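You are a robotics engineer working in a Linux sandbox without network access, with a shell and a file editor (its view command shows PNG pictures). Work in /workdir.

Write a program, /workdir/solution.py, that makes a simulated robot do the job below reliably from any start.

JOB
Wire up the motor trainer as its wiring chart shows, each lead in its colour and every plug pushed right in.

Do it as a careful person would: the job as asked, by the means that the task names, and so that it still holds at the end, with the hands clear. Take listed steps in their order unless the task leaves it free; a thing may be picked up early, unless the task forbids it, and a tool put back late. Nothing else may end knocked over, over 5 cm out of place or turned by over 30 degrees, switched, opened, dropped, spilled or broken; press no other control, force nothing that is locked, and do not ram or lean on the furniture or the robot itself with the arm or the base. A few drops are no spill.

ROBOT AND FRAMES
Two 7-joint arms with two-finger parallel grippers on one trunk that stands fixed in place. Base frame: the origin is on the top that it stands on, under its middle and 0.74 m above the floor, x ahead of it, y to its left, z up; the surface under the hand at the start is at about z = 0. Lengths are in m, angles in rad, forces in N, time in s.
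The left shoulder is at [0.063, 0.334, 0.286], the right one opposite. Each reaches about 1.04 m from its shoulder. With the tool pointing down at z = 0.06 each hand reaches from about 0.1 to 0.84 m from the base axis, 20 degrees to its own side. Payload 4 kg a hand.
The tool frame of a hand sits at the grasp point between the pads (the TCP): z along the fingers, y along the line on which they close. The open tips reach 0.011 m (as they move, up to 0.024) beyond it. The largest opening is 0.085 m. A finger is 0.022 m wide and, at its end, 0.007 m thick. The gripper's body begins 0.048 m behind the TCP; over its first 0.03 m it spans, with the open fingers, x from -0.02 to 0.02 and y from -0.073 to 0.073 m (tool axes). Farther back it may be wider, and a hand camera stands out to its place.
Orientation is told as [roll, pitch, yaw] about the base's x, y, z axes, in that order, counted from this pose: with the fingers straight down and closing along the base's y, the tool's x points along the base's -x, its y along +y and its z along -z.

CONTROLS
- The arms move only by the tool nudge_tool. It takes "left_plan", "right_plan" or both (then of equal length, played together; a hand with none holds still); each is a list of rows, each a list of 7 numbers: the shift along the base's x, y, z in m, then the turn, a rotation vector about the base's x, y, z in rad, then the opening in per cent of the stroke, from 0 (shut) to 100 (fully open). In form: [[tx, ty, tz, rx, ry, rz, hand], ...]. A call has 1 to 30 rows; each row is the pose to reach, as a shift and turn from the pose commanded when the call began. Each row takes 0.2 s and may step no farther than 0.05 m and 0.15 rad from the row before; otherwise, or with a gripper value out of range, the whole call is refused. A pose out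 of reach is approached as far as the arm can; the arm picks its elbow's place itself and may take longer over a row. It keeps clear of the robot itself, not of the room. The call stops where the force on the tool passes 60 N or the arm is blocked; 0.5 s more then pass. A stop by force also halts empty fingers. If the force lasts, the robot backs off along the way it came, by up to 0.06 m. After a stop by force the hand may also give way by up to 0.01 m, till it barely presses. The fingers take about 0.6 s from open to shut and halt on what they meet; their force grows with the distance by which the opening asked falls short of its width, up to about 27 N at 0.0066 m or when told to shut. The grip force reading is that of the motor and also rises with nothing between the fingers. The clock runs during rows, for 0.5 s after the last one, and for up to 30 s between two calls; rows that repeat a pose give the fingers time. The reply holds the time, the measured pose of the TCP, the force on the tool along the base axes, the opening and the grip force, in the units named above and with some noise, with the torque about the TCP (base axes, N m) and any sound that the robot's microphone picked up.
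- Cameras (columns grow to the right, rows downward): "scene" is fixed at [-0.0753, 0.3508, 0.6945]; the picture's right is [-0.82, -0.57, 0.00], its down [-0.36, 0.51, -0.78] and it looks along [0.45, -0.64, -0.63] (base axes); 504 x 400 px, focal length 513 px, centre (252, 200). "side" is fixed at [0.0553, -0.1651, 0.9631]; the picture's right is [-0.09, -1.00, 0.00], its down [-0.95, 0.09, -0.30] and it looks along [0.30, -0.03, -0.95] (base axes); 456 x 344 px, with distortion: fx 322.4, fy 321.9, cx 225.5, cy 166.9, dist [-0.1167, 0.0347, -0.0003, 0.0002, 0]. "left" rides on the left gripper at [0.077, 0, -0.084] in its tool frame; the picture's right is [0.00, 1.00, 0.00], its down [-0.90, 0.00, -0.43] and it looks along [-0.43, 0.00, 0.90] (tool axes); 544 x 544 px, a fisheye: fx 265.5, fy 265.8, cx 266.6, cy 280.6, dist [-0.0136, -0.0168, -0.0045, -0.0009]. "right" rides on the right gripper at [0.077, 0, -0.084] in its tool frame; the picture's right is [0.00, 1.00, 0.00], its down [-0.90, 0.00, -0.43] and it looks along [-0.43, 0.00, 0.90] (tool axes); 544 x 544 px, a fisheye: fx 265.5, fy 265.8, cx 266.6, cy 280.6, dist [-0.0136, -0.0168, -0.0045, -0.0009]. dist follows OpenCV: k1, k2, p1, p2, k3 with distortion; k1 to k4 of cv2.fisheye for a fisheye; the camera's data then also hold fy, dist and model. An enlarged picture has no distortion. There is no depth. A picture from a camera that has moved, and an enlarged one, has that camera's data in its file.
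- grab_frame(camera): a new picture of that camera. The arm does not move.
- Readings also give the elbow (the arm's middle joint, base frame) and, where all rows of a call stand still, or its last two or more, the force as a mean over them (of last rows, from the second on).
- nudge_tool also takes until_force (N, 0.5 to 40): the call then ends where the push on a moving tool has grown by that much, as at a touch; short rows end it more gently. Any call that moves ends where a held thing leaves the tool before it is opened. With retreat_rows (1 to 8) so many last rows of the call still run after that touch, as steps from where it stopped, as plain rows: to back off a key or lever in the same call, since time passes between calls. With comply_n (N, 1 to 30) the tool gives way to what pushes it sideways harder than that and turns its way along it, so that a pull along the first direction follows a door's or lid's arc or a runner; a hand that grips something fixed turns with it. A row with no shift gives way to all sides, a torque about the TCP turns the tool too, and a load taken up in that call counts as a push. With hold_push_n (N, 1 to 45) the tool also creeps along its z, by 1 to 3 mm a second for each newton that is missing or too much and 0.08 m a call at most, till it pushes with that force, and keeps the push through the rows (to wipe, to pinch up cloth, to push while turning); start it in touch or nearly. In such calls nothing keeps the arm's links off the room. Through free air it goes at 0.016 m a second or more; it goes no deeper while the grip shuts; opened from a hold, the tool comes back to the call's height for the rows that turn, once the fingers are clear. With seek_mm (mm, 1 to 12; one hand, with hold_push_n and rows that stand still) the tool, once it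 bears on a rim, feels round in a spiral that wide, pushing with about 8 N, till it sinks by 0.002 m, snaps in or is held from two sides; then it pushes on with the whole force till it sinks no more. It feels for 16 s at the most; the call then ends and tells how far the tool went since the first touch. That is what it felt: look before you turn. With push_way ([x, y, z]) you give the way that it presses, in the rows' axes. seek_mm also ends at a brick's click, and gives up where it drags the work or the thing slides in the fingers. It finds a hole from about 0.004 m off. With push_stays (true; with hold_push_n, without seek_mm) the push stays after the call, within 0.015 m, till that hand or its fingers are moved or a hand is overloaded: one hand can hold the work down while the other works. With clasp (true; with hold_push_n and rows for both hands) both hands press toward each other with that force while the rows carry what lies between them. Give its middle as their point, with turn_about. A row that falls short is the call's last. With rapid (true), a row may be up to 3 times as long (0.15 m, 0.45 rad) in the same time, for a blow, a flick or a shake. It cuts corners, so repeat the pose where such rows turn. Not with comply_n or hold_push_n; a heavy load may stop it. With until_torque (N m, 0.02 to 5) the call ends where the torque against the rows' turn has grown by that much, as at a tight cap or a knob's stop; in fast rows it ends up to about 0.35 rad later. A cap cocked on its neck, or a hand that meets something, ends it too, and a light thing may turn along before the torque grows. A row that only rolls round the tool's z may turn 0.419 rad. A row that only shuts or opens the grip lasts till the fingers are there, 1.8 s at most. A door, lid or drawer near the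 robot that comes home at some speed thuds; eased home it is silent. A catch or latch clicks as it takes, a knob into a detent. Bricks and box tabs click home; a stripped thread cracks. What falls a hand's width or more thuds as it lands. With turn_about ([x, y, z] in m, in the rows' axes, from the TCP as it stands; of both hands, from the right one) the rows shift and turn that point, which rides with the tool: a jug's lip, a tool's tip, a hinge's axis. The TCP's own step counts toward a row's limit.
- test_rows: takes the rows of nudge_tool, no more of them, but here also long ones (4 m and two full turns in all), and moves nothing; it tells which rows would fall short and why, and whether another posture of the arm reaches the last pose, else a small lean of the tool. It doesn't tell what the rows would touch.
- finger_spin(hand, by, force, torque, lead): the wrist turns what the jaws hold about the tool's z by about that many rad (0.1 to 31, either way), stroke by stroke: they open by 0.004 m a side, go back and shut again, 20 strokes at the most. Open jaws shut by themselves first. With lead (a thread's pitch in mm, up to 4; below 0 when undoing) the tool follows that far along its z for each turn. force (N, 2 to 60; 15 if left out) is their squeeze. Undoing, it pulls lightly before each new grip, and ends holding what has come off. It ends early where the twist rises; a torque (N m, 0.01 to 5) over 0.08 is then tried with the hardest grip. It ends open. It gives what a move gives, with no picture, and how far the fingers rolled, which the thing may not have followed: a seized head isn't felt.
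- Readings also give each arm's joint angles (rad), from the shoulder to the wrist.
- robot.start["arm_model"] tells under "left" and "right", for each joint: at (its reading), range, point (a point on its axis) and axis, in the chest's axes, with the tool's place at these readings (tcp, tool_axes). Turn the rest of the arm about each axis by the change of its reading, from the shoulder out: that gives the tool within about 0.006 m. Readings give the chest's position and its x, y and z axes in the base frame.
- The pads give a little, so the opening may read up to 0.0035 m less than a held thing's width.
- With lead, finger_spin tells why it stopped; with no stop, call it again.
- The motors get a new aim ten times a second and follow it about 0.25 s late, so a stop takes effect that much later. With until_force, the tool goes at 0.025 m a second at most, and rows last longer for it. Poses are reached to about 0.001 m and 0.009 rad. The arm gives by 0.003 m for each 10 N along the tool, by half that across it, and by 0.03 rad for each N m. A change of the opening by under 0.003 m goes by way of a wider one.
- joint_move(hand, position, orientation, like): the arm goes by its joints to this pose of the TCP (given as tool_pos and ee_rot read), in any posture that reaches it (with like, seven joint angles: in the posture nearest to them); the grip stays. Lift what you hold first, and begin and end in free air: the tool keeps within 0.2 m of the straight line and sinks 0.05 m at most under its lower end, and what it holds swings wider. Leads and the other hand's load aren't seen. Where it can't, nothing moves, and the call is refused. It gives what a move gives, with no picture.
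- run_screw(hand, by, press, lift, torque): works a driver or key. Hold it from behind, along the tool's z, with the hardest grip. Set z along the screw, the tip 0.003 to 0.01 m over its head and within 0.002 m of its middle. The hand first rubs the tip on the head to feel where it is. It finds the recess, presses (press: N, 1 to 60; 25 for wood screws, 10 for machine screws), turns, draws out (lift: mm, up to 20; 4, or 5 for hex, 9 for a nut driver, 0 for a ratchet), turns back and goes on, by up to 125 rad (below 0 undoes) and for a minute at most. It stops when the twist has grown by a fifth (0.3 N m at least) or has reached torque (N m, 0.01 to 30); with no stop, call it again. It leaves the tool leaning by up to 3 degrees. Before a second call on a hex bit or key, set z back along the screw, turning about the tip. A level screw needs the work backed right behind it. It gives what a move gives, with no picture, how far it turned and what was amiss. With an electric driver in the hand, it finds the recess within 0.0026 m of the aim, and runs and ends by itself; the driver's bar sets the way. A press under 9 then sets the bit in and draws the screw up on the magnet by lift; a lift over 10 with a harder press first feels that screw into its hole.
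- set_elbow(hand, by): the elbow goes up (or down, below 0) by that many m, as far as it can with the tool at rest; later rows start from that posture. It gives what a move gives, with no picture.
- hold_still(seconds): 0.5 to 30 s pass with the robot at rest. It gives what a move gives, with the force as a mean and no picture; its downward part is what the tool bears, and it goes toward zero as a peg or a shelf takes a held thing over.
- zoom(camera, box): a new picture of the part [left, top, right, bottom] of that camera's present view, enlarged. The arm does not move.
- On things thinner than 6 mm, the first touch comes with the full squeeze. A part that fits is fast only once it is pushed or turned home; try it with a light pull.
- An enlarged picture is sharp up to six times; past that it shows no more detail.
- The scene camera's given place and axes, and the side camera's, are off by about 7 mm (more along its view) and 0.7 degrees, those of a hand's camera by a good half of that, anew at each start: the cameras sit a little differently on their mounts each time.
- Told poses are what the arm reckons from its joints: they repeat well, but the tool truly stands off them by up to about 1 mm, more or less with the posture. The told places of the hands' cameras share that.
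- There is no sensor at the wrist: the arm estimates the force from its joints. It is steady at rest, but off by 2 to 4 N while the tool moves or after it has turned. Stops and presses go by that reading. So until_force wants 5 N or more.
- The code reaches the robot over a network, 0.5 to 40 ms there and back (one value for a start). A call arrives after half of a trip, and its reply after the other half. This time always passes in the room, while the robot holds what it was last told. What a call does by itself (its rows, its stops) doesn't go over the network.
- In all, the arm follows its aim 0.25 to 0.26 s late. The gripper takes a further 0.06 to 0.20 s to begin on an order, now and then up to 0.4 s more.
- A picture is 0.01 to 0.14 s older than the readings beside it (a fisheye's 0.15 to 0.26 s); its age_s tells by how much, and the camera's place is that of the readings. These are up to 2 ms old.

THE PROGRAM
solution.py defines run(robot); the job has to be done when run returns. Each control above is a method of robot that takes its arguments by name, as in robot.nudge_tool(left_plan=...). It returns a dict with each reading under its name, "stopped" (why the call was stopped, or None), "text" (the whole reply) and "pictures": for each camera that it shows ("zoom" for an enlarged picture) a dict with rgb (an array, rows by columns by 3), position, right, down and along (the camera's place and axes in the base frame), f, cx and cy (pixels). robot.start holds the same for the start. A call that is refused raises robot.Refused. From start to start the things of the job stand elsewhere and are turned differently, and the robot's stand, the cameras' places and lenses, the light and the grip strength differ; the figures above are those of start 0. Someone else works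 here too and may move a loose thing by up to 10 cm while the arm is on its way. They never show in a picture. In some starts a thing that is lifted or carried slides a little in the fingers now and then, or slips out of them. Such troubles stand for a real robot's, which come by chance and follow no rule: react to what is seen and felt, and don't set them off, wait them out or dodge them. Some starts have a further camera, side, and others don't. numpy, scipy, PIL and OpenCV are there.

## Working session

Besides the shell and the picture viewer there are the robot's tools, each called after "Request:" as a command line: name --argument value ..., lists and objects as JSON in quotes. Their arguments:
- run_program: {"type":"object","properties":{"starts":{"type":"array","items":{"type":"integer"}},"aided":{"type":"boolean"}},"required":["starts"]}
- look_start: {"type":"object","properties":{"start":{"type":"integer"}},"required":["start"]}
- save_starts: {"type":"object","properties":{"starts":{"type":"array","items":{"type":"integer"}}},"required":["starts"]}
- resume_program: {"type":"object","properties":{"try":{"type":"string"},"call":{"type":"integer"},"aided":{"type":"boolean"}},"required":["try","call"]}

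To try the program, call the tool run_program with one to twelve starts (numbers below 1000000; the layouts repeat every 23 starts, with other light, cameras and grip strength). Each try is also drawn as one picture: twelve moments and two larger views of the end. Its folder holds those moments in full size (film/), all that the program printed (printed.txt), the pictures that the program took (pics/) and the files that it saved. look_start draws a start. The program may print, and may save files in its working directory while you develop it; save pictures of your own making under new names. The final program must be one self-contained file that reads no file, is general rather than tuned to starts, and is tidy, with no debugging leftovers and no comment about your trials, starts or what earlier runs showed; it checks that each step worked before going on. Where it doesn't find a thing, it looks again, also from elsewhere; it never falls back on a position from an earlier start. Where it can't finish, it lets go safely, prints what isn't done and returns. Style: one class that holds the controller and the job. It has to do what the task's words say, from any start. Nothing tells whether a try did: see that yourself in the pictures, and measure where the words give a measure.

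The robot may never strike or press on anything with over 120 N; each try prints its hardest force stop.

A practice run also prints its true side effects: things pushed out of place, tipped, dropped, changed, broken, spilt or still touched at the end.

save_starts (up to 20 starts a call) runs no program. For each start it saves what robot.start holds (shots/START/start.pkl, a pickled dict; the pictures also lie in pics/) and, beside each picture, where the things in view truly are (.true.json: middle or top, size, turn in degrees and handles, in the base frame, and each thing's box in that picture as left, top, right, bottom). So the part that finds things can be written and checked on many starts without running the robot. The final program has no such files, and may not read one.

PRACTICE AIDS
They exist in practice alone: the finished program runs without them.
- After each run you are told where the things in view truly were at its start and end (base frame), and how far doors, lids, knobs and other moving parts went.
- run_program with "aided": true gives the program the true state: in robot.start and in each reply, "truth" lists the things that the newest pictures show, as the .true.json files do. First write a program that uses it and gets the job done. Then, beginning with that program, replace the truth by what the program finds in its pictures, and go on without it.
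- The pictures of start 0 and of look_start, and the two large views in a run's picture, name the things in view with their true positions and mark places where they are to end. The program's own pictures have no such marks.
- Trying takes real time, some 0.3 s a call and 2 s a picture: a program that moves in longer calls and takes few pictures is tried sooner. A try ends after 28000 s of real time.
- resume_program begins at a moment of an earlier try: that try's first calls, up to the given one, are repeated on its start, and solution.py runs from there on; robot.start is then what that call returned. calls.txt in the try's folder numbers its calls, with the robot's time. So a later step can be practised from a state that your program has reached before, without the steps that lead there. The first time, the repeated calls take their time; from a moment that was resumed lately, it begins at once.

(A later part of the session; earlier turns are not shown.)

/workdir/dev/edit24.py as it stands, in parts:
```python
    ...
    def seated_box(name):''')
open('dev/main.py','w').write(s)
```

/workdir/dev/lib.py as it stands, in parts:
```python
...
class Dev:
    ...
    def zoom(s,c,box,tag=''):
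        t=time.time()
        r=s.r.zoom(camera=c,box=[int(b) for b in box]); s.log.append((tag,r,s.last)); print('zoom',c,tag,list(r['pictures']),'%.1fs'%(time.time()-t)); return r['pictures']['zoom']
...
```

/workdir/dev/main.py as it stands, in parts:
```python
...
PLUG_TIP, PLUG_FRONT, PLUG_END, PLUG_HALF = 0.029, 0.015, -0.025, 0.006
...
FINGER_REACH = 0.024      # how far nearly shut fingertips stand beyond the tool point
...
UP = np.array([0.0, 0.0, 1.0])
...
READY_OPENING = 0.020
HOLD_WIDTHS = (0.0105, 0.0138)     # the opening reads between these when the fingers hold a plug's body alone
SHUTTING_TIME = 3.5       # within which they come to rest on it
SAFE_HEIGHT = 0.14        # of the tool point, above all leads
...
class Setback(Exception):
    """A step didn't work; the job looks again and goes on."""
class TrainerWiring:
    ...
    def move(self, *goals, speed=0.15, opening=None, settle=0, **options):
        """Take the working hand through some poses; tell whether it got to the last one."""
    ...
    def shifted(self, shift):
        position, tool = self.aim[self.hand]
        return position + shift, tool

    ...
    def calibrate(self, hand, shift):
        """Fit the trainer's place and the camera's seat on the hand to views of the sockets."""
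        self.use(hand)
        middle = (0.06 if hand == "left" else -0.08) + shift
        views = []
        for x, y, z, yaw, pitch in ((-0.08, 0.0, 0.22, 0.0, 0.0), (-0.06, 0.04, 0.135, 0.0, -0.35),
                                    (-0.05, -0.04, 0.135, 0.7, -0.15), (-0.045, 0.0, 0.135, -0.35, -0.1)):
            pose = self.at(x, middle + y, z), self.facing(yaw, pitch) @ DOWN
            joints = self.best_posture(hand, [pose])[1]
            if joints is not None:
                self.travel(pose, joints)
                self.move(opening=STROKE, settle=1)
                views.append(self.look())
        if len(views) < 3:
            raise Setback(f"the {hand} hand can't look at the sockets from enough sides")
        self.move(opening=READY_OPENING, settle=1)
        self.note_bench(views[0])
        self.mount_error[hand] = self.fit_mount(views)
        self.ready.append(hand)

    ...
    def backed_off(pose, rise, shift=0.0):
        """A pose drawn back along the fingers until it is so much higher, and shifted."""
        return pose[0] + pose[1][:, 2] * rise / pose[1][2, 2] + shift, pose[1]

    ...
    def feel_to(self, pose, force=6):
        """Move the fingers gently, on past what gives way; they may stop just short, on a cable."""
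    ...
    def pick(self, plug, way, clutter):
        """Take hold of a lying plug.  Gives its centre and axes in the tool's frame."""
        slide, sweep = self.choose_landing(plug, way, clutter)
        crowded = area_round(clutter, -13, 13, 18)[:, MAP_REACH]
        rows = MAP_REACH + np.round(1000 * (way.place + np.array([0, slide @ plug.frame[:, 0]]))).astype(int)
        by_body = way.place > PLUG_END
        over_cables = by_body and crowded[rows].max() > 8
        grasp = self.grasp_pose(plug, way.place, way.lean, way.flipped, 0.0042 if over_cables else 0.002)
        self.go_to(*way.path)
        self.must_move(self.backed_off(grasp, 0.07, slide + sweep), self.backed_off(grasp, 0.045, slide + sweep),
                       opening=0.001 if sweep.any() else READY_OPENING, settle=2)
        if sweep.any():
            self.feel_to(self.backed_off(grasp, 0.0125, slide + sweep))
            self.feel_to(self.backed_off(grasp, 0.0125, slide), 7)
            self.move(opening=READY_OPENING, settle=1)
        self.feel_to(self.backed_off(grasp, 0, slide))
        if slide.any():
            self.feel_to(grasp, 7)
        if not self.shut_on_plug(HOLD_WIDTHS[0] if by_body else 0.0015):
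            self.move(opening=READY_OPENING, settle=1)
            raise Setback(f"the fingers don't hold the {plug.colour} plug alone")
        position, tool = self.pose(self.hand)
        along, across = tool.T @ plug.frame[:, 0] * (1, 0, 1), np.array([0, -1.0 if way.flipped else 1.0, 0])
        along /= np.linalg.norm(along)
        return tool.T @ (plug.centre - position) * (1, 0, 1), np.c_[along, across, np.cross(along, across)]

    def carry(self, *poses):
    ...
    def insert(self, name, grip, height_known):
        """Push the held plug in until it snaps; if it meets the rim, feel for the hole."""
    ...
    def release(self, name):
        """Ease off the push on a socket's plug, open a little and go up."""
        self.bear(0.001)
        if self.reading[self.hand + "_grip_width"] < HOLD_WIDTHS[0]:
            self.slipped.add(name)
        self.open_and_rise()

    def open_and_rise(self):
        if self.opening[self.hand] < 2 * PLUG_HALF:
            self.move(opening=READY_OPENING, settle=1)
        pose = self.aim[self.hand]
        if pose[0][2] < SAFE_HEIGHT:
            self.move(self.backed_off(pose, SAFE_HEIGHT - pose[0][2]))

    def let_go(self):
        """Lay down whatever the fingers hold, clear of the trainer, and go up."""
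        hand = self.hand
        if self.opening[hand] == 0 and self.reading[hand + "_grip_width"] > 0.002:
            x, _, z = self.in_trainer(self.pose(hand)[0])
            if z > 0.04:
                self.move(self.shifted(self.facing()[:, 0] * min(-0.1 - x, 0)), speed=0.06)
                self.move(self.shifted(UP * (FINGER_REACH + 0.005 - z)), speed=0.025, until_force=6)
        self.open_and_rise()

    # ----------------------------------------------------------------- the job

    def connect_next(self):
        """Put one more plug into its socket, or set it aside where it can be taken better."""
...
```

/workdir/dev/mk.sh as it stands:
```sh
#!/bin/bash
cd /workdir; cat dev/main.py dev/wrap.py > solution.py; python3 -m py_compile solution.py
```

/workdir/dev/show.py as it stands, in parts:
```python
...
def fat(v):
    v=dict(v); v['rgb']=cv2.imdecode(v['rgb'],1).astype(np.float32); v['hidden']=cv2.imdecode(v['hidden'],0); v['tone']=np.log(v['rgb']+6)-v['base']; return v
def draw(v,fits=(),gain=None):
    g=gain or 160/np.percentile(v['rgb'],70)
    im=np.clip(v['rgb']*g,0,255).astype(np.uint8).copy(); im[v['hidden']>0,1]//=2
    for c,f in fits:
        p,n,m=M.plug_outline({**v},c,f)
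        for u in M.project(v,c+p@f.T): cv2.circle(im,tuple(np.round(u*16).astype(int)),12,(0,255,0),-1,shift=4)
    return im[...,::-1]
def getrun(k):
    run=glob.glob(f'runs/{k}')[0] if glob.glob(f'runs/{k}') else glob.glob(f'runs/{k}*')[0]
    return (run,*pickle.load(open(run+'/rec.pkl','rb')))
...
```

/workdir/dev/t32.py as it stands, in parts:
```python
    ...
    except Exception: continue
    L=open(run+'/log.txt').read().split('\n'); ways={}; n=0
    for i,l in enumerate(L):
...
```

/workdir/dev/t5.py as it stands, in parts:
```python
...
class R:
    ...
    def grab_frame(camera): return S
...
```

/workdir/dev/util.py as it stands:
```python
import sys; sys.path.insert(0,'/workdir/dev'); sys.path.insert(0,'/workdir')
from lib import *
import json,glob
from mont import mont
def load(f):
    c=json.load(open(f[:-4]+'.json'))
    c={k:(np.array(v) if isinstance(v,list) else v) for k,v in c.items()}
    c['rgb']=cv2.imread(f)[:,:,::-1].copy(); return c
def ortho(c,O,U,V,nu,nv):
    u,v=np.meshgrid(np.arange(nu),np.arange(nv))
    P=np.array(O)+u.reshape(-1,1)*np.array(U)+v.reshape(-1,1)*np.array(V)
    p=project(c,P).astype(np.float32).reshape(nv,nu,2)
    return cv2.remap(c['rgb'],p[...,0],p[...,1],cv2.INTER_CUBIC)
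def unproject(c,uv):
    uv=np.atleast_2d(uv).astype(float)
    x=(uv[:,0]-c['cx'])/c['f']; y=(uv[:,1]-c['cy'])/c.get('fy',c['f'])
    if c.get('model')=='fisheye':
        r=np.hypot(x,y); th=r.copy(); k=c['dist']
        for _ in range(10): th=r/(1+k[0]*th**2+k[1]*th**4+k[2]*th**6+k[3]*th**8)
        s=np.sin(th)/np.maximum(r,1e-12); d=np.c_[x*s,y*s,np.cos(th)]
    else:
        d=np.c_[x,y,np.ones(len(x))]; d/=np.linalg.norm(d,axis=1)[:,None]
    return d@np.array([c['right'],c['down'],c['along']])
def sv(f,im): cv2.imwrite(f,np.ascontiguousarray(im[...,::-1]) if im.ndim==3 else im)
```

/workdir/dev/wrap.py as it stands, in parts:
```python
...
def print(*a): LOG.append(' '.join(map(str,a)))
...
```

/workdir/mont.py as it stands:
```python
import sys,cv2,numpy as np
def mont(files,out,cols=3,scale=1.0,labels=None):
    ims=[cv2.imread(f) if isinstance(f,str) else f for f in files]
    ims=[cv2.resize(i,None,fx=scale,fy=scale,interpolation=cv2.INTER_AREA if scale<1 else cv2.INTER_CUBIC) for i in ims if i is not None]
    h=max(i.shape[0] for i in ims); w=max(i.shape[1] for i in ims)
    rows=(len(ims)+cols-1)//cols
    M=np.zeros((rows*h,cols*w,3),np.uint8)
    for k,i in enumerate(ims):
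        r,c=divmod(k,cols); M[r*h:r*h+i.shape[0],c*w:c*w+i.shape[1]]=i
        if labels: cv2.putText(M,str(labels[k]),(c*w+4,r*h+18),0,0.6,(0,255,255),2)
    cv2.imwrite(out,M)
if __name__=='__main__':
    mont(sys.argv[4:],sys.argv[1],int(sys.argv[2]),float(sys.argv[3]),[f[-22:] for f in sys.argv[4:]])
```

```bash
cd /workdir; cat > dev/brief.py <<'E'
"""brief.py RUN [first move] [count]: one line for each move"""
import sys,re,glob
L=open(glob.glob('/workdir/runs/'+sys.argv[1])[0]+'/log.txt').read().split('\n'); out=[]; n=0
for l in L:
    m=re.match(r'   #(\d+)',l)
    if m: n=int(m.group(1))
    if l.startswith('MOVE') and '->' in l:
        m=re.match(r'MOVE (\w{3})\w* \[(.*?)\] yaw (\S+) -> (\S+)',l); out.append(f"#{n} {m[1]}({m[2].replace('.0','').replace(' ','')}) y{m[3]}>{m[4]}")
    elif not out: continue
    elif l.startswith('  fit2'): out[-1]+=f" @{n} z{eval(re.search(r'(\[.*?\])',l)[1])[2]:.0f} s{l.split()[3]}"
    elif l.startswith('  WAY'):
        w=eval(re.search(r'\(.*\)',l).group(0)); out[-1]+=f" {w[0][0]} p{w[1]*1000:.0f} l{w[2]} {'F' if w[3] else ''}{'' if w[4] is None else 'as%.1f'%w[4]} L{l.split('landing ')[1].replace('.0','').replace(' ','')}"
    elif l.startswith('  exit'): out[-1]+=' X'+l[7:].replace('.0','').replace(' ','')
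    elif l.startswith('setback'): out[-1]+=' !'+l[13:].replace('fingers ','')[:26]
    elif 'snapped' in l: out[-1]+=' ok'
    elif 'passed its limit' in l: out[-1]+=f' FORCE#{n}'
    elif 'heard: pop' in l or 'heard: thud' in l: out[-1]+=f' sound#{n}'
a=int(sys.argv[2]) if len(sys.argv)>2 else 0; b=int(sys.argv[3]) if len(sys.argv)>3 else 99
print('\n'.join(out[a:a+b]))
E
for s in 850062 221541 512445 528499 255190 536181; do echo "== $s"; python3 dev/brief.py 035_start$s 4 12; done
```

```text
== 850062
#143 red(-125,23) y8>V+ @149 z6 s1.00 l p-4 l0.0  L[0,0] X[0,0] ok
#167 red(-83,107) y8>12V @173 z8 s1.00 l p-4 l0.0  L[-0,-5] FORCE#180 !don't hold the red plug al
#199 red(-91,138) y60>12V @205 z9 s0.92 l p-4 l0.0  L[0,0] !met something beside the p
#227 bla(-53,176) y8>GND @233 z8 s0.88 l p-4 l0.0  L[0,0] !met something beside the p
#255 red(-91,138) y60>12V @261 z6 s0.89 l p-10 l0.0  L[0,0] !met something beside the p
#283 bla(-53,176) y8>GND @289 z6 s0.88 l p-10 l0.0  L[0,0] !met something beside the p
#311 red(-91,137) y60>12V @319 z7 s0.76 r p-4 l0.0  L[0,0] X[0,0] ok
#342 bla(-52,173) y8>GND @348 z8 s0.86 r p-4 l0.0  L[-22,5] X[0,0] ok
#370 bla(-106,167) y83>0V @376 z10 s0.87 r p-4 l0.0  L[0,0] !don't hold the black plug 
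#399 bla(-109,165) y83>0V @405 z9 s0.70 r p-10 l0.0  L[0,0] !don't hold the black plug 
#428 bla(-110,165) y83>0V @436 z12 s0.83 l p-4 l0.0  L[0,0] !met something beside the p
#458 bla(-115,141) y-90>0V @464 z9 s0.83 l p-10 l0.0  L[0,0] !don't hold the black plug 
== 221541
#143 red(-127,23) y8>V+ @149 z6 s1.00 l p-4 l0.0  L[0,0] X[0,0] ok
#167 red(-85,105) y8>12V @173 z8 s1.00 l p-4 l0.0  L[0,-5] X[-8,-8] !plug was held back on its 
#201 bla(-43,126) y15>GND @207 z7 s0.84 l p-1 l0.0  L[12,0] !don't hold the black plug 
#231 bla(-44,128) y15>GND @237 z7 s0.90 l p-1 l0.0  L[14,0] !don't hold the black plug 
#261 bla(-46,129) y15>GND @269 z6 s0.82 r p-7 l0.0  L[20,0] !don't hold the black plug 
#293 bla(-43,147) y45>0V !black plug isn't where it 
#301 bla(-37,152) y45>0V @307 z9 s0.45 r p-4 l0.0  L[0,0] !don't hold the black plug 
#330 bla(-23,179) y15>GND @336 z7 s0.77 r p-4 l0.0  L[4,10] !don't hold the black plug 
#368 bla(-49,173) y-165>GND @374 z7 s0.79 r p-10 l0.0  L[10,10] !don't hold the black plug 
#401 bla(-55,174) y-157>0V @407 z7 s0.31 r p-1 l0.0  L[44,28] !met something beside the p
#447 bla(-52,176) y-157>0V @453 z6 s0.83 r p-10 l0.0  L[12,10] !don't hold the black plug 
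#495 red(-62,162) y30>12V @501 z7 s1.00 r p-4 l0.0  L[-14,0] X[-4,-8] ok
== 512445
#143 red(-125,23) y7>V+ @149 z7 s1.00 l p-4 l0.0  L[0,0] X[0,0] ok
#167 red(-83,107) y7>12V @173 z8 s1.00 l p-4 l0.0  L[0,-5] X[-8,-8] ok
#201 bla(-50,117) y15>GND @207 z8 s0.97 l p-4 l0.0  L[0,0] X[0,0] ok
#225 bla(-37,182) y22>0V @231 z11 s0.83 l p-16 l-0.15 as1.0 L[-22,5] !black plug had to be set a
#249 bla(-59,159) y22>0V @255 z10 s0.90 l p-13 l0.0  L[-0,-34] !don't hold the black plug 
#301 bla(-25,186) y22>0V @307 z8 s0.91 l p-31 l-0.15 as1.0 L[-0,5] !black plug had to be set a
#323 bla(-74,162) y-150>0V @331 z7 s0.90 r p-7 l0.0  L[-22,-5] X[0,0] ok
== 528499
#143 red(-125,23) y7>V+ @149 z7 s1.00 l p-4 l0.0  L[0,0] X[0,0] ok
#167 red(-83,107) y7>12V @173 z8 s0.96 l p-4 l0.0  L[0,-5] X[-8,-8] ok
#199 bla(-53,123) y30>GND @205 z8 s0.95 l p-4 l0.0  L[0,0] X[0,0] ok
#223 bla(-43,180) y-173>0V @229 z11 s0.85 l p-39 l0.0 as1.0 L[0,5] !black plug had to be set a
#245 bla(-62,177) y37>0V @251 z10 s0.82 l p-4 l0.0  L[-26,0] X[0,0] ok
== 255190
#143 red(-125,23) y7>V+ @149 z6 s1.00 l p-4 l0.0  L[0,0] X[0,0] ok
#167 red(-83,107) y7>12V @173 z6 s0.98 l p-4 l0.0  L[0,-5] X[0,-8] ok
#199 bla(-41,123) y22>GND @205 z7 s0.97 l p-4 l0.0  L[0,0] X[0,0] ok
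#223 bla(-37,182) y22>0V @229 z11 s0.83 l p-39 l0.0 as1.0 L[-0,5] !black plug had to be set a
#245 bla(-62,171) y30>0V @251 z7 s0.90 l p-4 l0.0  L[-20,0] X[0,0] ok
== 536181
#143 red(-125,23) y7>V+ @149 z7 s1.00 l p-4 l0.0  L[0,0] X[0,0] ok
#167 bla(-43,119) y7>GND @173 z6 s0.87 l p-1 l0.0  L[4,-0] X[0,0] ok
#192 bla(-49,170) y37>0V @198 z9 s0.87 l p-4 l0.0  L[0,0] X[0,0] ok
#216 red(-68,129) y30>12V @222 z8 s0.89 l p-4 l0.0  L[0,10] X[-0,8] ok
```

```bash
cd /workdir; cat > dev/calls.sh <<'E'
#!/bin/bash
# calls.sh RUN first last
awk -v a=$2 -v b=$3 '{ if (match($0,/^   #[0-9]+/)) n=substr($0,5,RLENGTH-4)+0; if (n>=a && n<=b && $0 !~ /zoom/) print }' /workdir/runs/$1/log.txt | sed -E "s/\('q'.*\)//; s/'stops so far[^']*',? ?//; s/\{'until_force': ([0-9]+)\}/u\1/; s/stopped in row [0-9]+ \([a-z]+ hand\): the force on the tool/STOP/; s/ nudge//" | cut -c1-150
E
chmod +x dev/calls.sh; dev/calls.sh 035_start850062 179 182; dev/calls.sh 035_start850062 207 210; dev/calls.sh 035_start850062 235 238; dev/calls.sh 035_start850062 378 381; python3 - <<'E'
import sys; sys.path.insert(0,'/workdir/dev')
from show import *
ims=[];lab=[]
for k,n in (('035_start850062',205),('035_start850062',233),('035_start850062',376),('035_start221541',207),('035_start221541',336),('035_start512445',231)):
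    run,rec,log=getrun(k)
    r=[r for r in rec if r['kind']=='fit' and r['n']==n and len(r['views'])==1][-1]
    ims.append(cv2.resize(draw(fat(r['views'][0]),[r['out'][1:3]]),(400,400))); lab.append(f'{k[9:]} {n}')
mont(ims,'v/a.png',3,1,lab)
E
```

```text
   #179 l t=302.5 [0.3062, 0.0106, 0.0278] [0.002, -0.002, 0.138] F [-0.3, 1.7, -0.3] w 0.0199 u6  
   #180 l t=303.8 [0.301, 0.001, 0.0245] [0.12, 0.011, 0.193] F [0.4, 1.2, -3.1] w 0.0065   ['STOP passed its limit at 108 N (the readings are from af
   #181 l t=309.6 [0.3006, 0.0014, 0.0238] [0.081, 0.023, 0.184] F [-0.4, 1.0, -3.3] w 0.0065   []
setback: the fingers don't hold the red plug alone
   #182 l t=311.0 [0.3043, -0.0116, 0.1398] [0.081, 0.023, 0.184] F [0.4, 2.1, -3.0] w 0.0065   []
   #207 l t=335.1 [0.3006, 0.0364, 0.0709] [0.002, -0.002, 1.105] F [-1.1, 1.5, -2.7] w 0.0076   []
   #208 l t=337.4 [0.3008, 0.0361, 0.0361] [0.002, -0.002, 1.105] F [0.6, 0.4, -1.9] w 0.0076 u6  ["STOP changed by as much as was asked; the commande
   #209 l t=338.5 [0.3009, 0.0362, 0.036] [0.0, -0.002, 1.105] F [-0.2, -0.7, 1.0] w 0.0076 u6  ["STOP changed by as much as was asked; the commanded 
setback: the fingers met something beside the plug
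   #210 l t=340.0 [0.3, 0.036, 0.1403] [-0.002, 0.0, 1.106] F [0.7, -1.0, 0.3] w 0.0076   []
   #235 l t=364.9 [0.3362, 0.0782, 0.0714] [0.0, 0.002, 0.106] F [0.5, 2.0, 3.3] w 0.0076   []
   #236 l t=367.2 [0.3361, 0.0768, 0.035] [0.0, 0.002, 0.105] F [-0.2, -1.7, 1.3] w 0.0076 u6  ["STOP changed by as much as was asked; the commanded p
   #237 l t=368.2 [0.3361, 0.0777, 0.0349] [0.0, 0.002, 0.106] F [0.4, 0.1, 1.2] w 0.0076 u6  ["STOP changed by as much as was asked; the commanded po
setback: the fingers met something beside the plug
   #238 l t=369.7 [0.3359, 0.0778, 0.1403] [0.0, 0.0, 0.106] F [1.0, 0.1, -1.0] w 0.0076   []
   #378 r t=539.0 [0.2871, 0.0649, 0.0713] [0.003, 0.002, 1.355] F [0.9, -3.8, 0.5] w 0.0199   []
   #379 r t=541.3 [0.287, 0.0645, 0.026] [0.003, 0.002, 1.355] F [0.9, -0.4, -0.2] w 0.0199 u6  []
   #380 r t=542.4 [0.2869, 0.0645, 0.0267] [0.003, 0.002, 1.355] F [0.7, 0.4, -1.1] w 0.0141   []
   #381 r t=543.5 [0.2869, 0.0645, 0.0266] [0.003, 0.002, 1.355] F [0.5, 0.2, -1.1] w 0.0196   []
setback: the fingers don't hold the black plug alone
```

View /workdir/v/a.png

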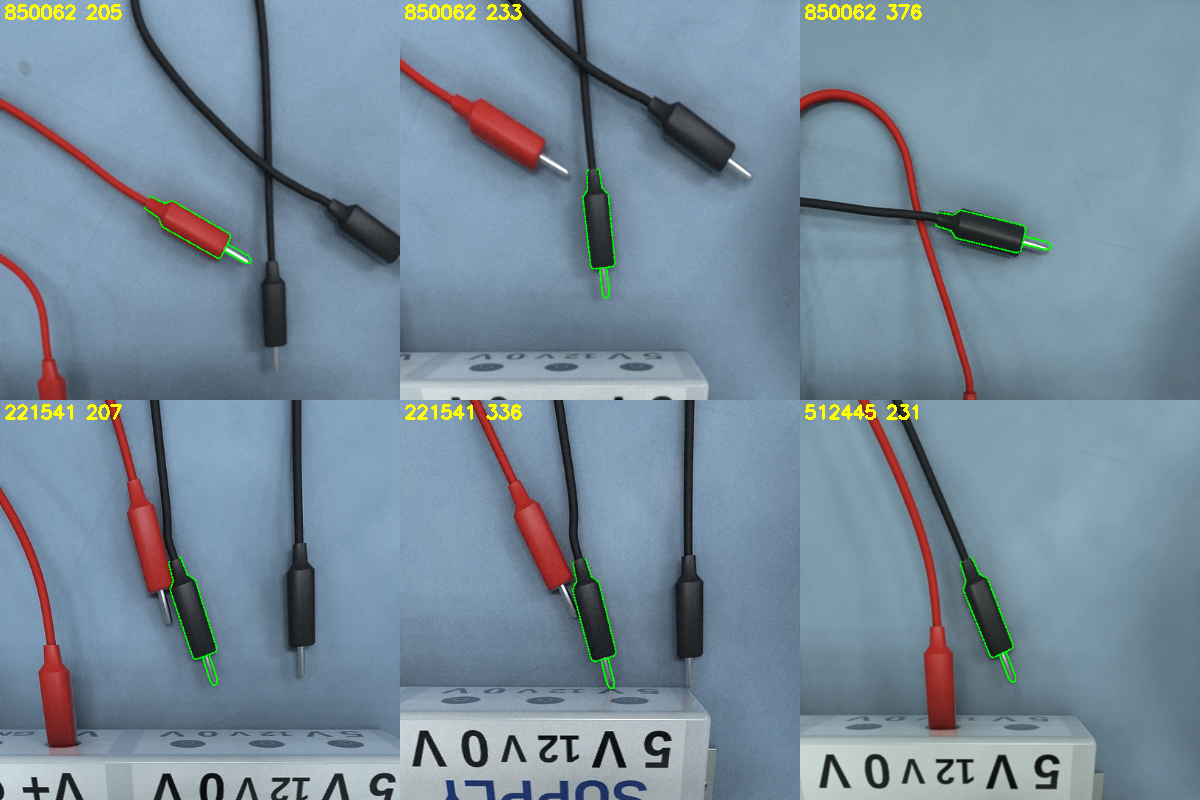

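```bash
cd /workdir; dev/calls.sh 035_start221541 210 213 | cut -c1-110; cat > solution.py <<'E'
import numpy as np
def run(robot):
    def show(r,s): print(s,r['t'], r['left_tool_pos'], r['left_wrist_force'], r['left_grip_width'], r['left_gripper_force'], (r['stopped'] or '')[:40], [l for l in r['text'].split('\n') if l.startswith('heard')])
    def go(z,w,n=1,**k): return robot.nudge_tool(left_plan=[[0,0,z,0,0,0,w/0.85]]*n,**k)
    show(robot.start,'start')
    show(go(0.005,20,until_force=6),'up')
    show(go(0,13.8,2),'snug')
    robot.zoom(camera='left', box=[200,220,340,360])
    show(go(-0.005,13.8,until_force=6),'down')
    show(go(0,0,2),'shut')
    robot.zoom(camera='left', box=[200,220,340,360])
    show(robot.nudge_tool(left_plan=[[0,0,0.01*k,0,0,0,0] for k in range(1,5)],until_force=18),'lift')
    robot.zoom(camera='left', box=[170,170,370,370])
E
```

```text
   #210 l t=335.7 [0.3559, 0.0314, 0.0284] [0.002, -0.002, 0.351] F [-0.9, 0.8, -0.2] w 0.0205 u6  
   #211 l t=336.9 [0.3453, 0.0267, 0.028] [0.002, -0.003, 0.351] F [0.5, 0.3, -0.4] w 0.0205 u7  
   #212 l t=342.6 [0.345, 0.0273, 0.0289] [0.002, -0.002, 0.351] F [1.5, -0.4, 1.0] w 0.0157   
   #213 l t=344.0 [0.345, 0.0273, 0.0288] [0.002, -0.002, 0.351] F [1.2, -0.2, -0.9] w 0.0205   
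setback: the fingers don't hold the black plug alone
```

Request:
resume_program --try "035_start850062" --call 179

```text
start 850062: the program ran to its end; ended at 309 s after 8 calls; force stops 0; side effects: patch red is still touched; picture: runs/036_start850062/film.png
truly, at the start (base frame, m): black lead middle [0.25, 0.038, 0.003]; black plug middle [0.343, 0.076, 0.006], turned -83.0 degrees; black plug middle [0.349, 0.022, 0.006], turned -83.0 degrees; red lead middle [0.171, -0.056, 0.003]; red plug middle [0.265, -0.02, 0.006], turned -85.0 degrees; red plug middle [0.27, -0.074, 0.006], turned -85.0 degrees; blue lead middle [0.231, -0.177, 0.003]; blue plug middle [0.327, -0.148, 0.006], turned -88.0 degrees; blue plug middle [0.328, -0.202, 0.006], turned -88.0 degrees; yellow lead middle [0.167, -0.238, 0.003]; yellow plug middle [0.268, -0.239, 0.006], turned -106.0 degrees; yellow plug middle [0.253, -0.291, 0.006], turned -106.0 degrees; wiring chart middle [0.598, -0.056, 0.133], turned -89.0 degrees; training arm turntable middle [0.325, 0.284, 0.079], turned to 40.0 degrees (shut -60.0, open 60.0); blue upper arm middle [0.298, 0.317, 0.131], turned to 43.0 degrees (shut 30.0, open 120.0); green forearm middle [0.267, 0.354, 0.163], turned to -96.0 degrees (shut -105.0, open 20.0)
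truly, at the end (base frame, m): black lead middle [0.25, 0.038, 0.003]; black plug middle [0.343, 0.076, 0.006], turned -83.0 degrees; black plug middle [0.349, 0.025, 0.007], turned -82.0 degrees; red lead middle [0.264, -0.04, 0.022]; red plug middle [0.311, 0.011, 0.046], turned -82.0 degrees; red plug middle [0.382, -0.03, 0.036], turned -90.0 degrees; blue lead middle [0.287, -0.167, 0.02]; blue plug middle [0.382, -0.14, 0.036], turned -90.0 degrees; blue plug middle [0.382, -0.195, 0.036], turned -90.0 degrees; yellow lead middle [0.29, -0.167, 0.022]; yellow plug middle [0.382, -0.105, 0.036], turned -90.0 degrees; yellow plug middle [0.382, -0.23, 0.036], turned -90.0 degrees; training arm turntable middle [0.325, 0.284, 0.079], turned to 40.0 degrees (shut -60.0, open 60.0); wiring chart middle [0.598, -0.056, 0.133], turned -89.0 degrees; blue upper arm middle [0.298, 0.317, 0.131], turned to 43.0 degrees (shut 30.0, open 120.0); green forearm middle [0.267, 0.354, 0.163], turned to -96.0 degrees (shut -105.0, open 20.0)
truly, parts that move: training arm turntable turns from -60 (shut) to 60 (open) degrees: 40 at the start, 40 to 40 on the way, 40 at the end; blue upper arm turns from 30 (shut) to 120 (open) degrees: 43 at the start, 43 to 43 on the way, 43 at the end; green forearm turns from -105 (shut) to 20 (open) degrees: -96 at the start, -96 to -96 on the way, -96 at the end
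start 302.5 [0.3063, 0.0105, 0.028] [-0.3, 1.7, -0.3] 0.0199 0.0  []
up 303.2 [0.3066, 0.0102, 0.0333] [-1.2, 0.4, -1.5] 0.0199 0.1  []
snug 304.3 [0.3067, 0.0101, 0.0333] [-1.2, 0.5, -1.5] 0.0141 0.1  []
down 305.1 [0.3062, 0.0106, 0.0289] [1.3, -0.7, -0.2] 0.0141 0.1  []
shut 306.4 [0.3062, 0.0105, 0.0284] [0.9, -0.5, -0.2] 0.012 33.8  []
lift 308.6 [0.3066, 0.0101, 0.0683] [0.5, -0.5, 0.1] 0.012 33.9  []
```

Request:
resume_program --try "035_start221541" --call 211

```text
start 221541: the program ran to its end; ended at 343 s after 8 calls; force stops 0; side effects: patch black is still touched; picture: runs/037_start221541/film.png
truly, at the start (base frame, m): black lead middle [0.25, 0.038, 0.003]; black plug middle [0.343, 0.076, 0.006], turned -83.0 degrees; black plug middle [0.349, 0.022, 0.006], turned -83.0 degrees; red lead middle [0.171, -0.056, 0.003]; red plug middle [0.265, -0.02, 0.006], turned -85.0 degrees; red plug middle [0.27, -0.074, 0.006], turned -85.0 degrees; blue lead middle [0.231, -0.177, 0.003]; blue plug middle [0.327, -0.148, 0.006], turned -88.0 degrees; blue plug middle [0.328, -0.202, 0.006], turned -88.0 degrees; yellow lead middle [0.167, -0.238, 0.003]; yellow plug middle [0.268, -0.239, 0.006], turned -106.0 degrees; yellow plug middle [0.253, -0.291, 0.006], turned -106.0 degrees; wiring chart middle [0.598, -0.056, 0.133], turned -89.0 degrees; blue upper arm middle [0.298, 0.317, 0.131], turned to 43.0 degrees (shut 30.0, open 120.0); training arm turntable middle [0.325, 0.284, 0.079], turned to 40.0 degrees (shut -60.0, open 60.0); green forearm middle [0.267, 0.354, 0.163], turned to -96.0 degrees (shut -105.0, open 20.0)
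truly, at the end (base frame, m): black lead middle [0.253, 0.037, 0.015]; black plug middle [0.343, 0.078, 0.007], turned -84.0 degrees; black plug middle [0.35, 0.029, 0.044], turned -70.0 degrees; red lead middle [0.273, -0.04, 0.012]; red plug middle [0.334, 0.023, 0.006], turned -67.0 degrees; red plug middle [0.382, -0.03, 0.036], turned -90.0 degrees; blue lead middle [0.287, -0.167, 0.02]; blue plug middle [0.382, -0.14, 0.036], turned -90.0 degrees; blue plug middle [0.382, -0.195, 0.036], turned -90.0 degrees; yellow lead middle [0.29, -0.167, 0.022]; yellow plug middle [0.382, -0.105, 0.036], turned -90.0 degrees; yellow plug middle [0.382, -0.23, 0.036], turned -89.0 degrees; training arm turntable middle [0.325, 0.284, 0.079], turned to 40.0 degrees (shut -60.0, open 60.0); wiring chart middle [0.598, -0.056, 0.133], turned -89.0 degrees; blue upper arm middle [0.298, 0.317, 0.131], turned to 43.0 degrees (shut 30.0, open 120.0); green forearm middle [0.267, 0.354, 0.163], turned to -96.0 degrees (shut -105.0, open 20.0)
truly, parts that move: blue upper arm turns from 30 (shut) to 120 (open) degrees: 43 at the start, 43 to 43 on the way, 43 at the end; training arm turntable turns from -60 (shut) to 60 (open) degrees: 40 at the start, 40 to 40 on the way, 40 at the end; green forearm turns from -105 (shut) to 20 (open) degrees: -96 at the start, -96 to -96 on the way, -96 at the end
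start 336.9 [0.3454, 0.0267, 0.028] [0.5, 0.3, -0.4] 0.0205 0.0  []
up 337.6 [0.3452, 0.0271, 0.0332] [0.2, -0.2, -0.4] 0.0205 0.0  []
snug 338.8 [0.3453, 0.027, 0.0333] [0.6, -0.7, 0.5] 0.014 0.3  []
down 339.6 [0.3462, 0.0268, 0.0298] [0.9, 0.5, 4.5] 0.0143 1.2  []
shut 340.7 [0.3451, 0.0269, 0.0305] [0.3, 0.6, 6.1] 0.0119 36.6  []
lift 342.9 [0.3453, 0.0272, 0.0683] [-1.1, 0.3, -1.5] 0.0119 36.1  []
```

```bash
cd /workdir; python3 - <<'E'
import sys,glob,cv2; sys.path.insert(0,'/workdir/dev')
from util import *
F=sorted(glob.glob('/workdir/runs/036_*/pics/*zoom*.png'))[-3:]+sorted(glob.glob('/workdir/runs/037_*/pics/*zoom*.png'))[-3:]
mont([cv2.resize(cv2.imread(f),(330,330)) for f in F],'v/a.png',3,1,['snug','shut','lifted']*2)
E
```

```text
(no output)
```

View /workdir/v/a.png

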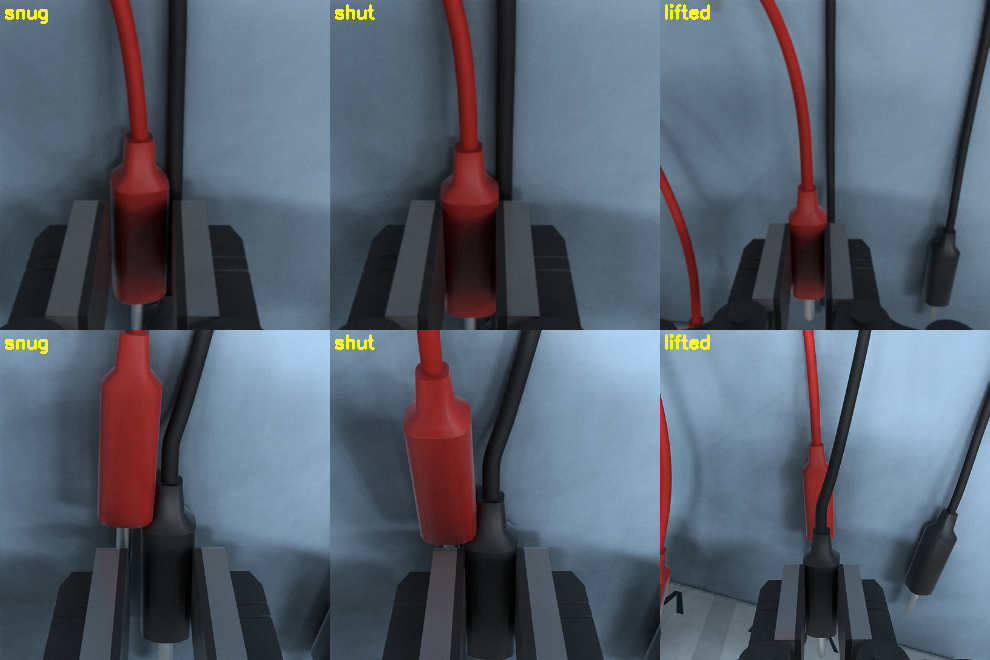

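```bash
cd /workdir; cat > solution.py <<'E'
def run(robot):
    for w in (100,0,23.5,100,23.5):
        r=robot.nudge_tool(left_plan=[[0,0,0,0,0,0,w]]*2); print(w,r['t'],r['left_grip_width'],r['left_gripper_force'])
        if w==100: robot.grab_frame(camera='left')
E
```

```text
(no output)
```

Request:
resume_program --try "035_start850062" --call 182

```text
start 850062: the program ran to its end; ended at 335 s after 7 calls; force stops 1, the hardest at 108 N; side effects: none; picture: runs/038_start850062/film.png
truly, at the start (base frame, m): black lead middle [0.25, 0.038, 0.003]; black plug middle [0.343, 0.076, 0.006], turned -83.0 degrees; black plug middle [0.349, 0.022, 0.006], turned -83.0 degrees; red lead middle [0.171, -0.056, 0.003]; red plug middle [0.265, -0.02, 0.006], turned -85.0 degrees; red plug middle [0.27, -0.074, 0.006], turned -85.0 degrees; blue lead middle [0.231, -0.177, 0.003]; blue plug middle [0.327, -0.148, 0.006], turned -88.0 degrees; blue plug middle [0.328, -0.202, 0.006], turned -88.0 degrees; yellow lead middle [0.167, -0.238, 0.003]; yellow plug middle [0.268, -0.239, 0.006], turned -106.0 degrees; yellow plug middle [0.253, -0.291, 0.006], turned -106.0 degrees; wiring chart middle [0.598, -0.056, 0.133], turned -89.0 degrees; training arm turntable middle [0.325, 0.284, 0.079], turned to 40.0 degrees (shut -60.0, open 60.0); blue upper arm middle [0.298, 0.317, 0.131], turned to 43.0 degrees (shut 30.0, open 120.0); green forearm middle [0.267, 0.354, 0.163], turned to -96.0 degrees (shut -105.0, open 20.0)
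truly, at the end (base frame, m): black lead middle [0.247, 0.056, 0.004]; black plug middle [0.341, 0.078, 0.007], turned -84.0 degrees; black plug middle [0.304, 0.123, 0.007], turned -31.0 degrees; red lead middle [0.281, -0.056, 0.013]; red plug middle [0.303, 0.041, 0.007], turned -28.0 degrees; red plug middle [0.382, -0.03, 0.036], turned -91.0 degrees; blue lead middle [0.287, -0.167, 0.02]; blue plug middle [0.382, -0.14, 0.036], turned -90.0 degrees; blue plug middle [0.382, -0.195, 0.036], turned -90.0 degrees; yellow lead middle [0.29, -0.167, 0.022]; yellow plug middle [0.382, -0.105, 0.036], turned -90.0 degrees; yellow plug middle [0.382, -0.23, 0.036], turned -90.0 degrees; wiring chart middle [0.598, -0.056, 0.133], turned -89.0 degrees; training arm turntable middle [0.325, 0.284, 0.079], turned to 40.0 degrees (shut -60.0, open 60.0); blue upper arm middle [0.298, 0.317, 0.131], turned to 43.0 degrees (shut 30.0, open 120.0); green forearm middle [0.267, 0.354, 0.163], turned to -96.0 degrees (shut -105.0, open 20.0)
truly, parts that move: training arm turntable turns from -60 (shut) to 60 (open) degrees: 40 at the start, 40 to 40 on the way, 40 at the end; blue upper arm turns from 30 (shut) to 120 (open) degrees: 43 at the start, 43 to 43 on the way, 43 at the end; green forearm turns from -105 (shut) to 20 (open) degrees: -96 at the start, -96 to -96 on the way, -96 at the end; orange claw turns from -80 (shut) to 80 (open) degrees: 45 at the start, 45 to 45 on the way, 45 at the end
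100 316.7 0.0065 0.0
0 317.7 0.0065 12.9
23.5 323.4 0.0072 0.1
100 329.1 0.0068 0.0
23.5 334.9 0.0072 0.0
```

```bash
cd /workdir; python3 - <<'E'
s=open('dev/main.py').read()
def rep(old,new):
    global s
    assert s.count(old)==1,old; s=s.replace(old,new)
rep('''HOLD_WIDTHS = (0.0105, 0.0138)     # the opening reads between these when the fingers hold a plug's body alone
''','''SNUG_OPENING = 0.0138     # leaves no room for a cable or a pin between a finger and a plug
HOLD_WIDTHS = (0.0105, 0.0146)     # the opening reads between these when the fingers hold a plug's body alone
''')
rep('''        self.feel_to(self.backed_off(grasp, 0, slide))
        if slide.any():
            self.feel_to(grasp, 7)
''','''        if slide.any():
            self.feel_to(self.backed_off(grasp, 0, slide))
            self.feel_to(grasp, 7)
        if over_cables:                                      # what lies beside the plug is to end under the fingertips
            self.feel_to(self.backed_off(grasp, 0.005))
            self.move(opening=SNUG_OPENING, settle=1)
            if self.reading[self.hand + "_grip_width"] > SNUG_OPENING + 0.001:
                raise Setback(f"something lies between a finger and the {plug.colour} plug")
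        self.feel_to(grasp)
''')
rep('''            self.move(opening=READY_OPENING, settle=1)
            raise Setback(f"the fingers don't hold the {plug.colour} plug alone")
''','''            self.open_and_rise()
            raise Setback(f"the fingers don't hold the {plug.colour} plug alone")
''')
rep('''        if self.opening[self.hand] < 2 * PLUG_HALF:
            self.move(opening=READY_OPENING, settle=1)
''','''        if self.opening[self.hand] < READY_OPENING:
            self.move(opening=READY_OPENING, settle=1)
''')
rep('''                self.move(self.shifted(UP * (FINGER_REACH + 0.005 - z)), speed=0.025, until_force=6)
        self.open_and_rise()
''','''                self.move(self.shifted(UP * (FINGER_REACH + 0.005 - z)), speed=0.025, until_force=6)
        self.open_and_rise()
        if hand in self.ready and self.reading[hand + "_grip_width"] < HOLD_WIDTHS[1]:
            print(f"the {hand} hand's fingers don't open; it is used no more")
            self.ready.remove(hand)
''')
open('dev/main.py','w').write(s)
E
grep -n "in_doubt |= self.aim" -B3 -A2 dev/main.py
```

```text
1273-        except Setback:
1274-            self.failures.append((plug.centre, way.hand, way.place))
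1275-            # A hand that is down among the leads may have moved others.
1276:            self.in_doubt |= self.aim[self.hand][0][2] < SAFE_HEIGHT / 2
1277-            raise
1278-        self.seated.add(name)
```

```bash
cd /workdir; python3 - <<'E'
s=open('dev/main.py').read()
old='''            self.open_and_rise()
            raise Setback(f"the fingers don't hold the {plug.colour} plug alone")
'''
new='''            self.move(opening=READY_OPENING, settle=1)
            raise Setback(f"the fingers don't hold the {plug.colour} plug alone")
'''
assert s.count(old)==1; open('dev/main.py','w').write(s.replace(old,new))
E
bash dev/mk.sh; awk 'length>120' dev/main.py; cat > dev/fresh.py <<'E'
"""fresh.py SEED layouts... : unused start numbers"""
import glob,random,sys
used={int(r.split('start')[1]) for r in glob.glob('/workdir/runs/*start*')}
random.seed(int(sys.argv[1])); o=[]
for l in map(int,sys.argv[2:]):
    while True:
        n=random.randrange(1000,43000)*23+l
        if n not in used and n not in o: break
    o.append(n)
print(o)
E
python3 dev/fresh.py 39 5 5 5 5 5 5
```

```text
[339301, 414396, 603916, 62082, 317014, 355424]
```

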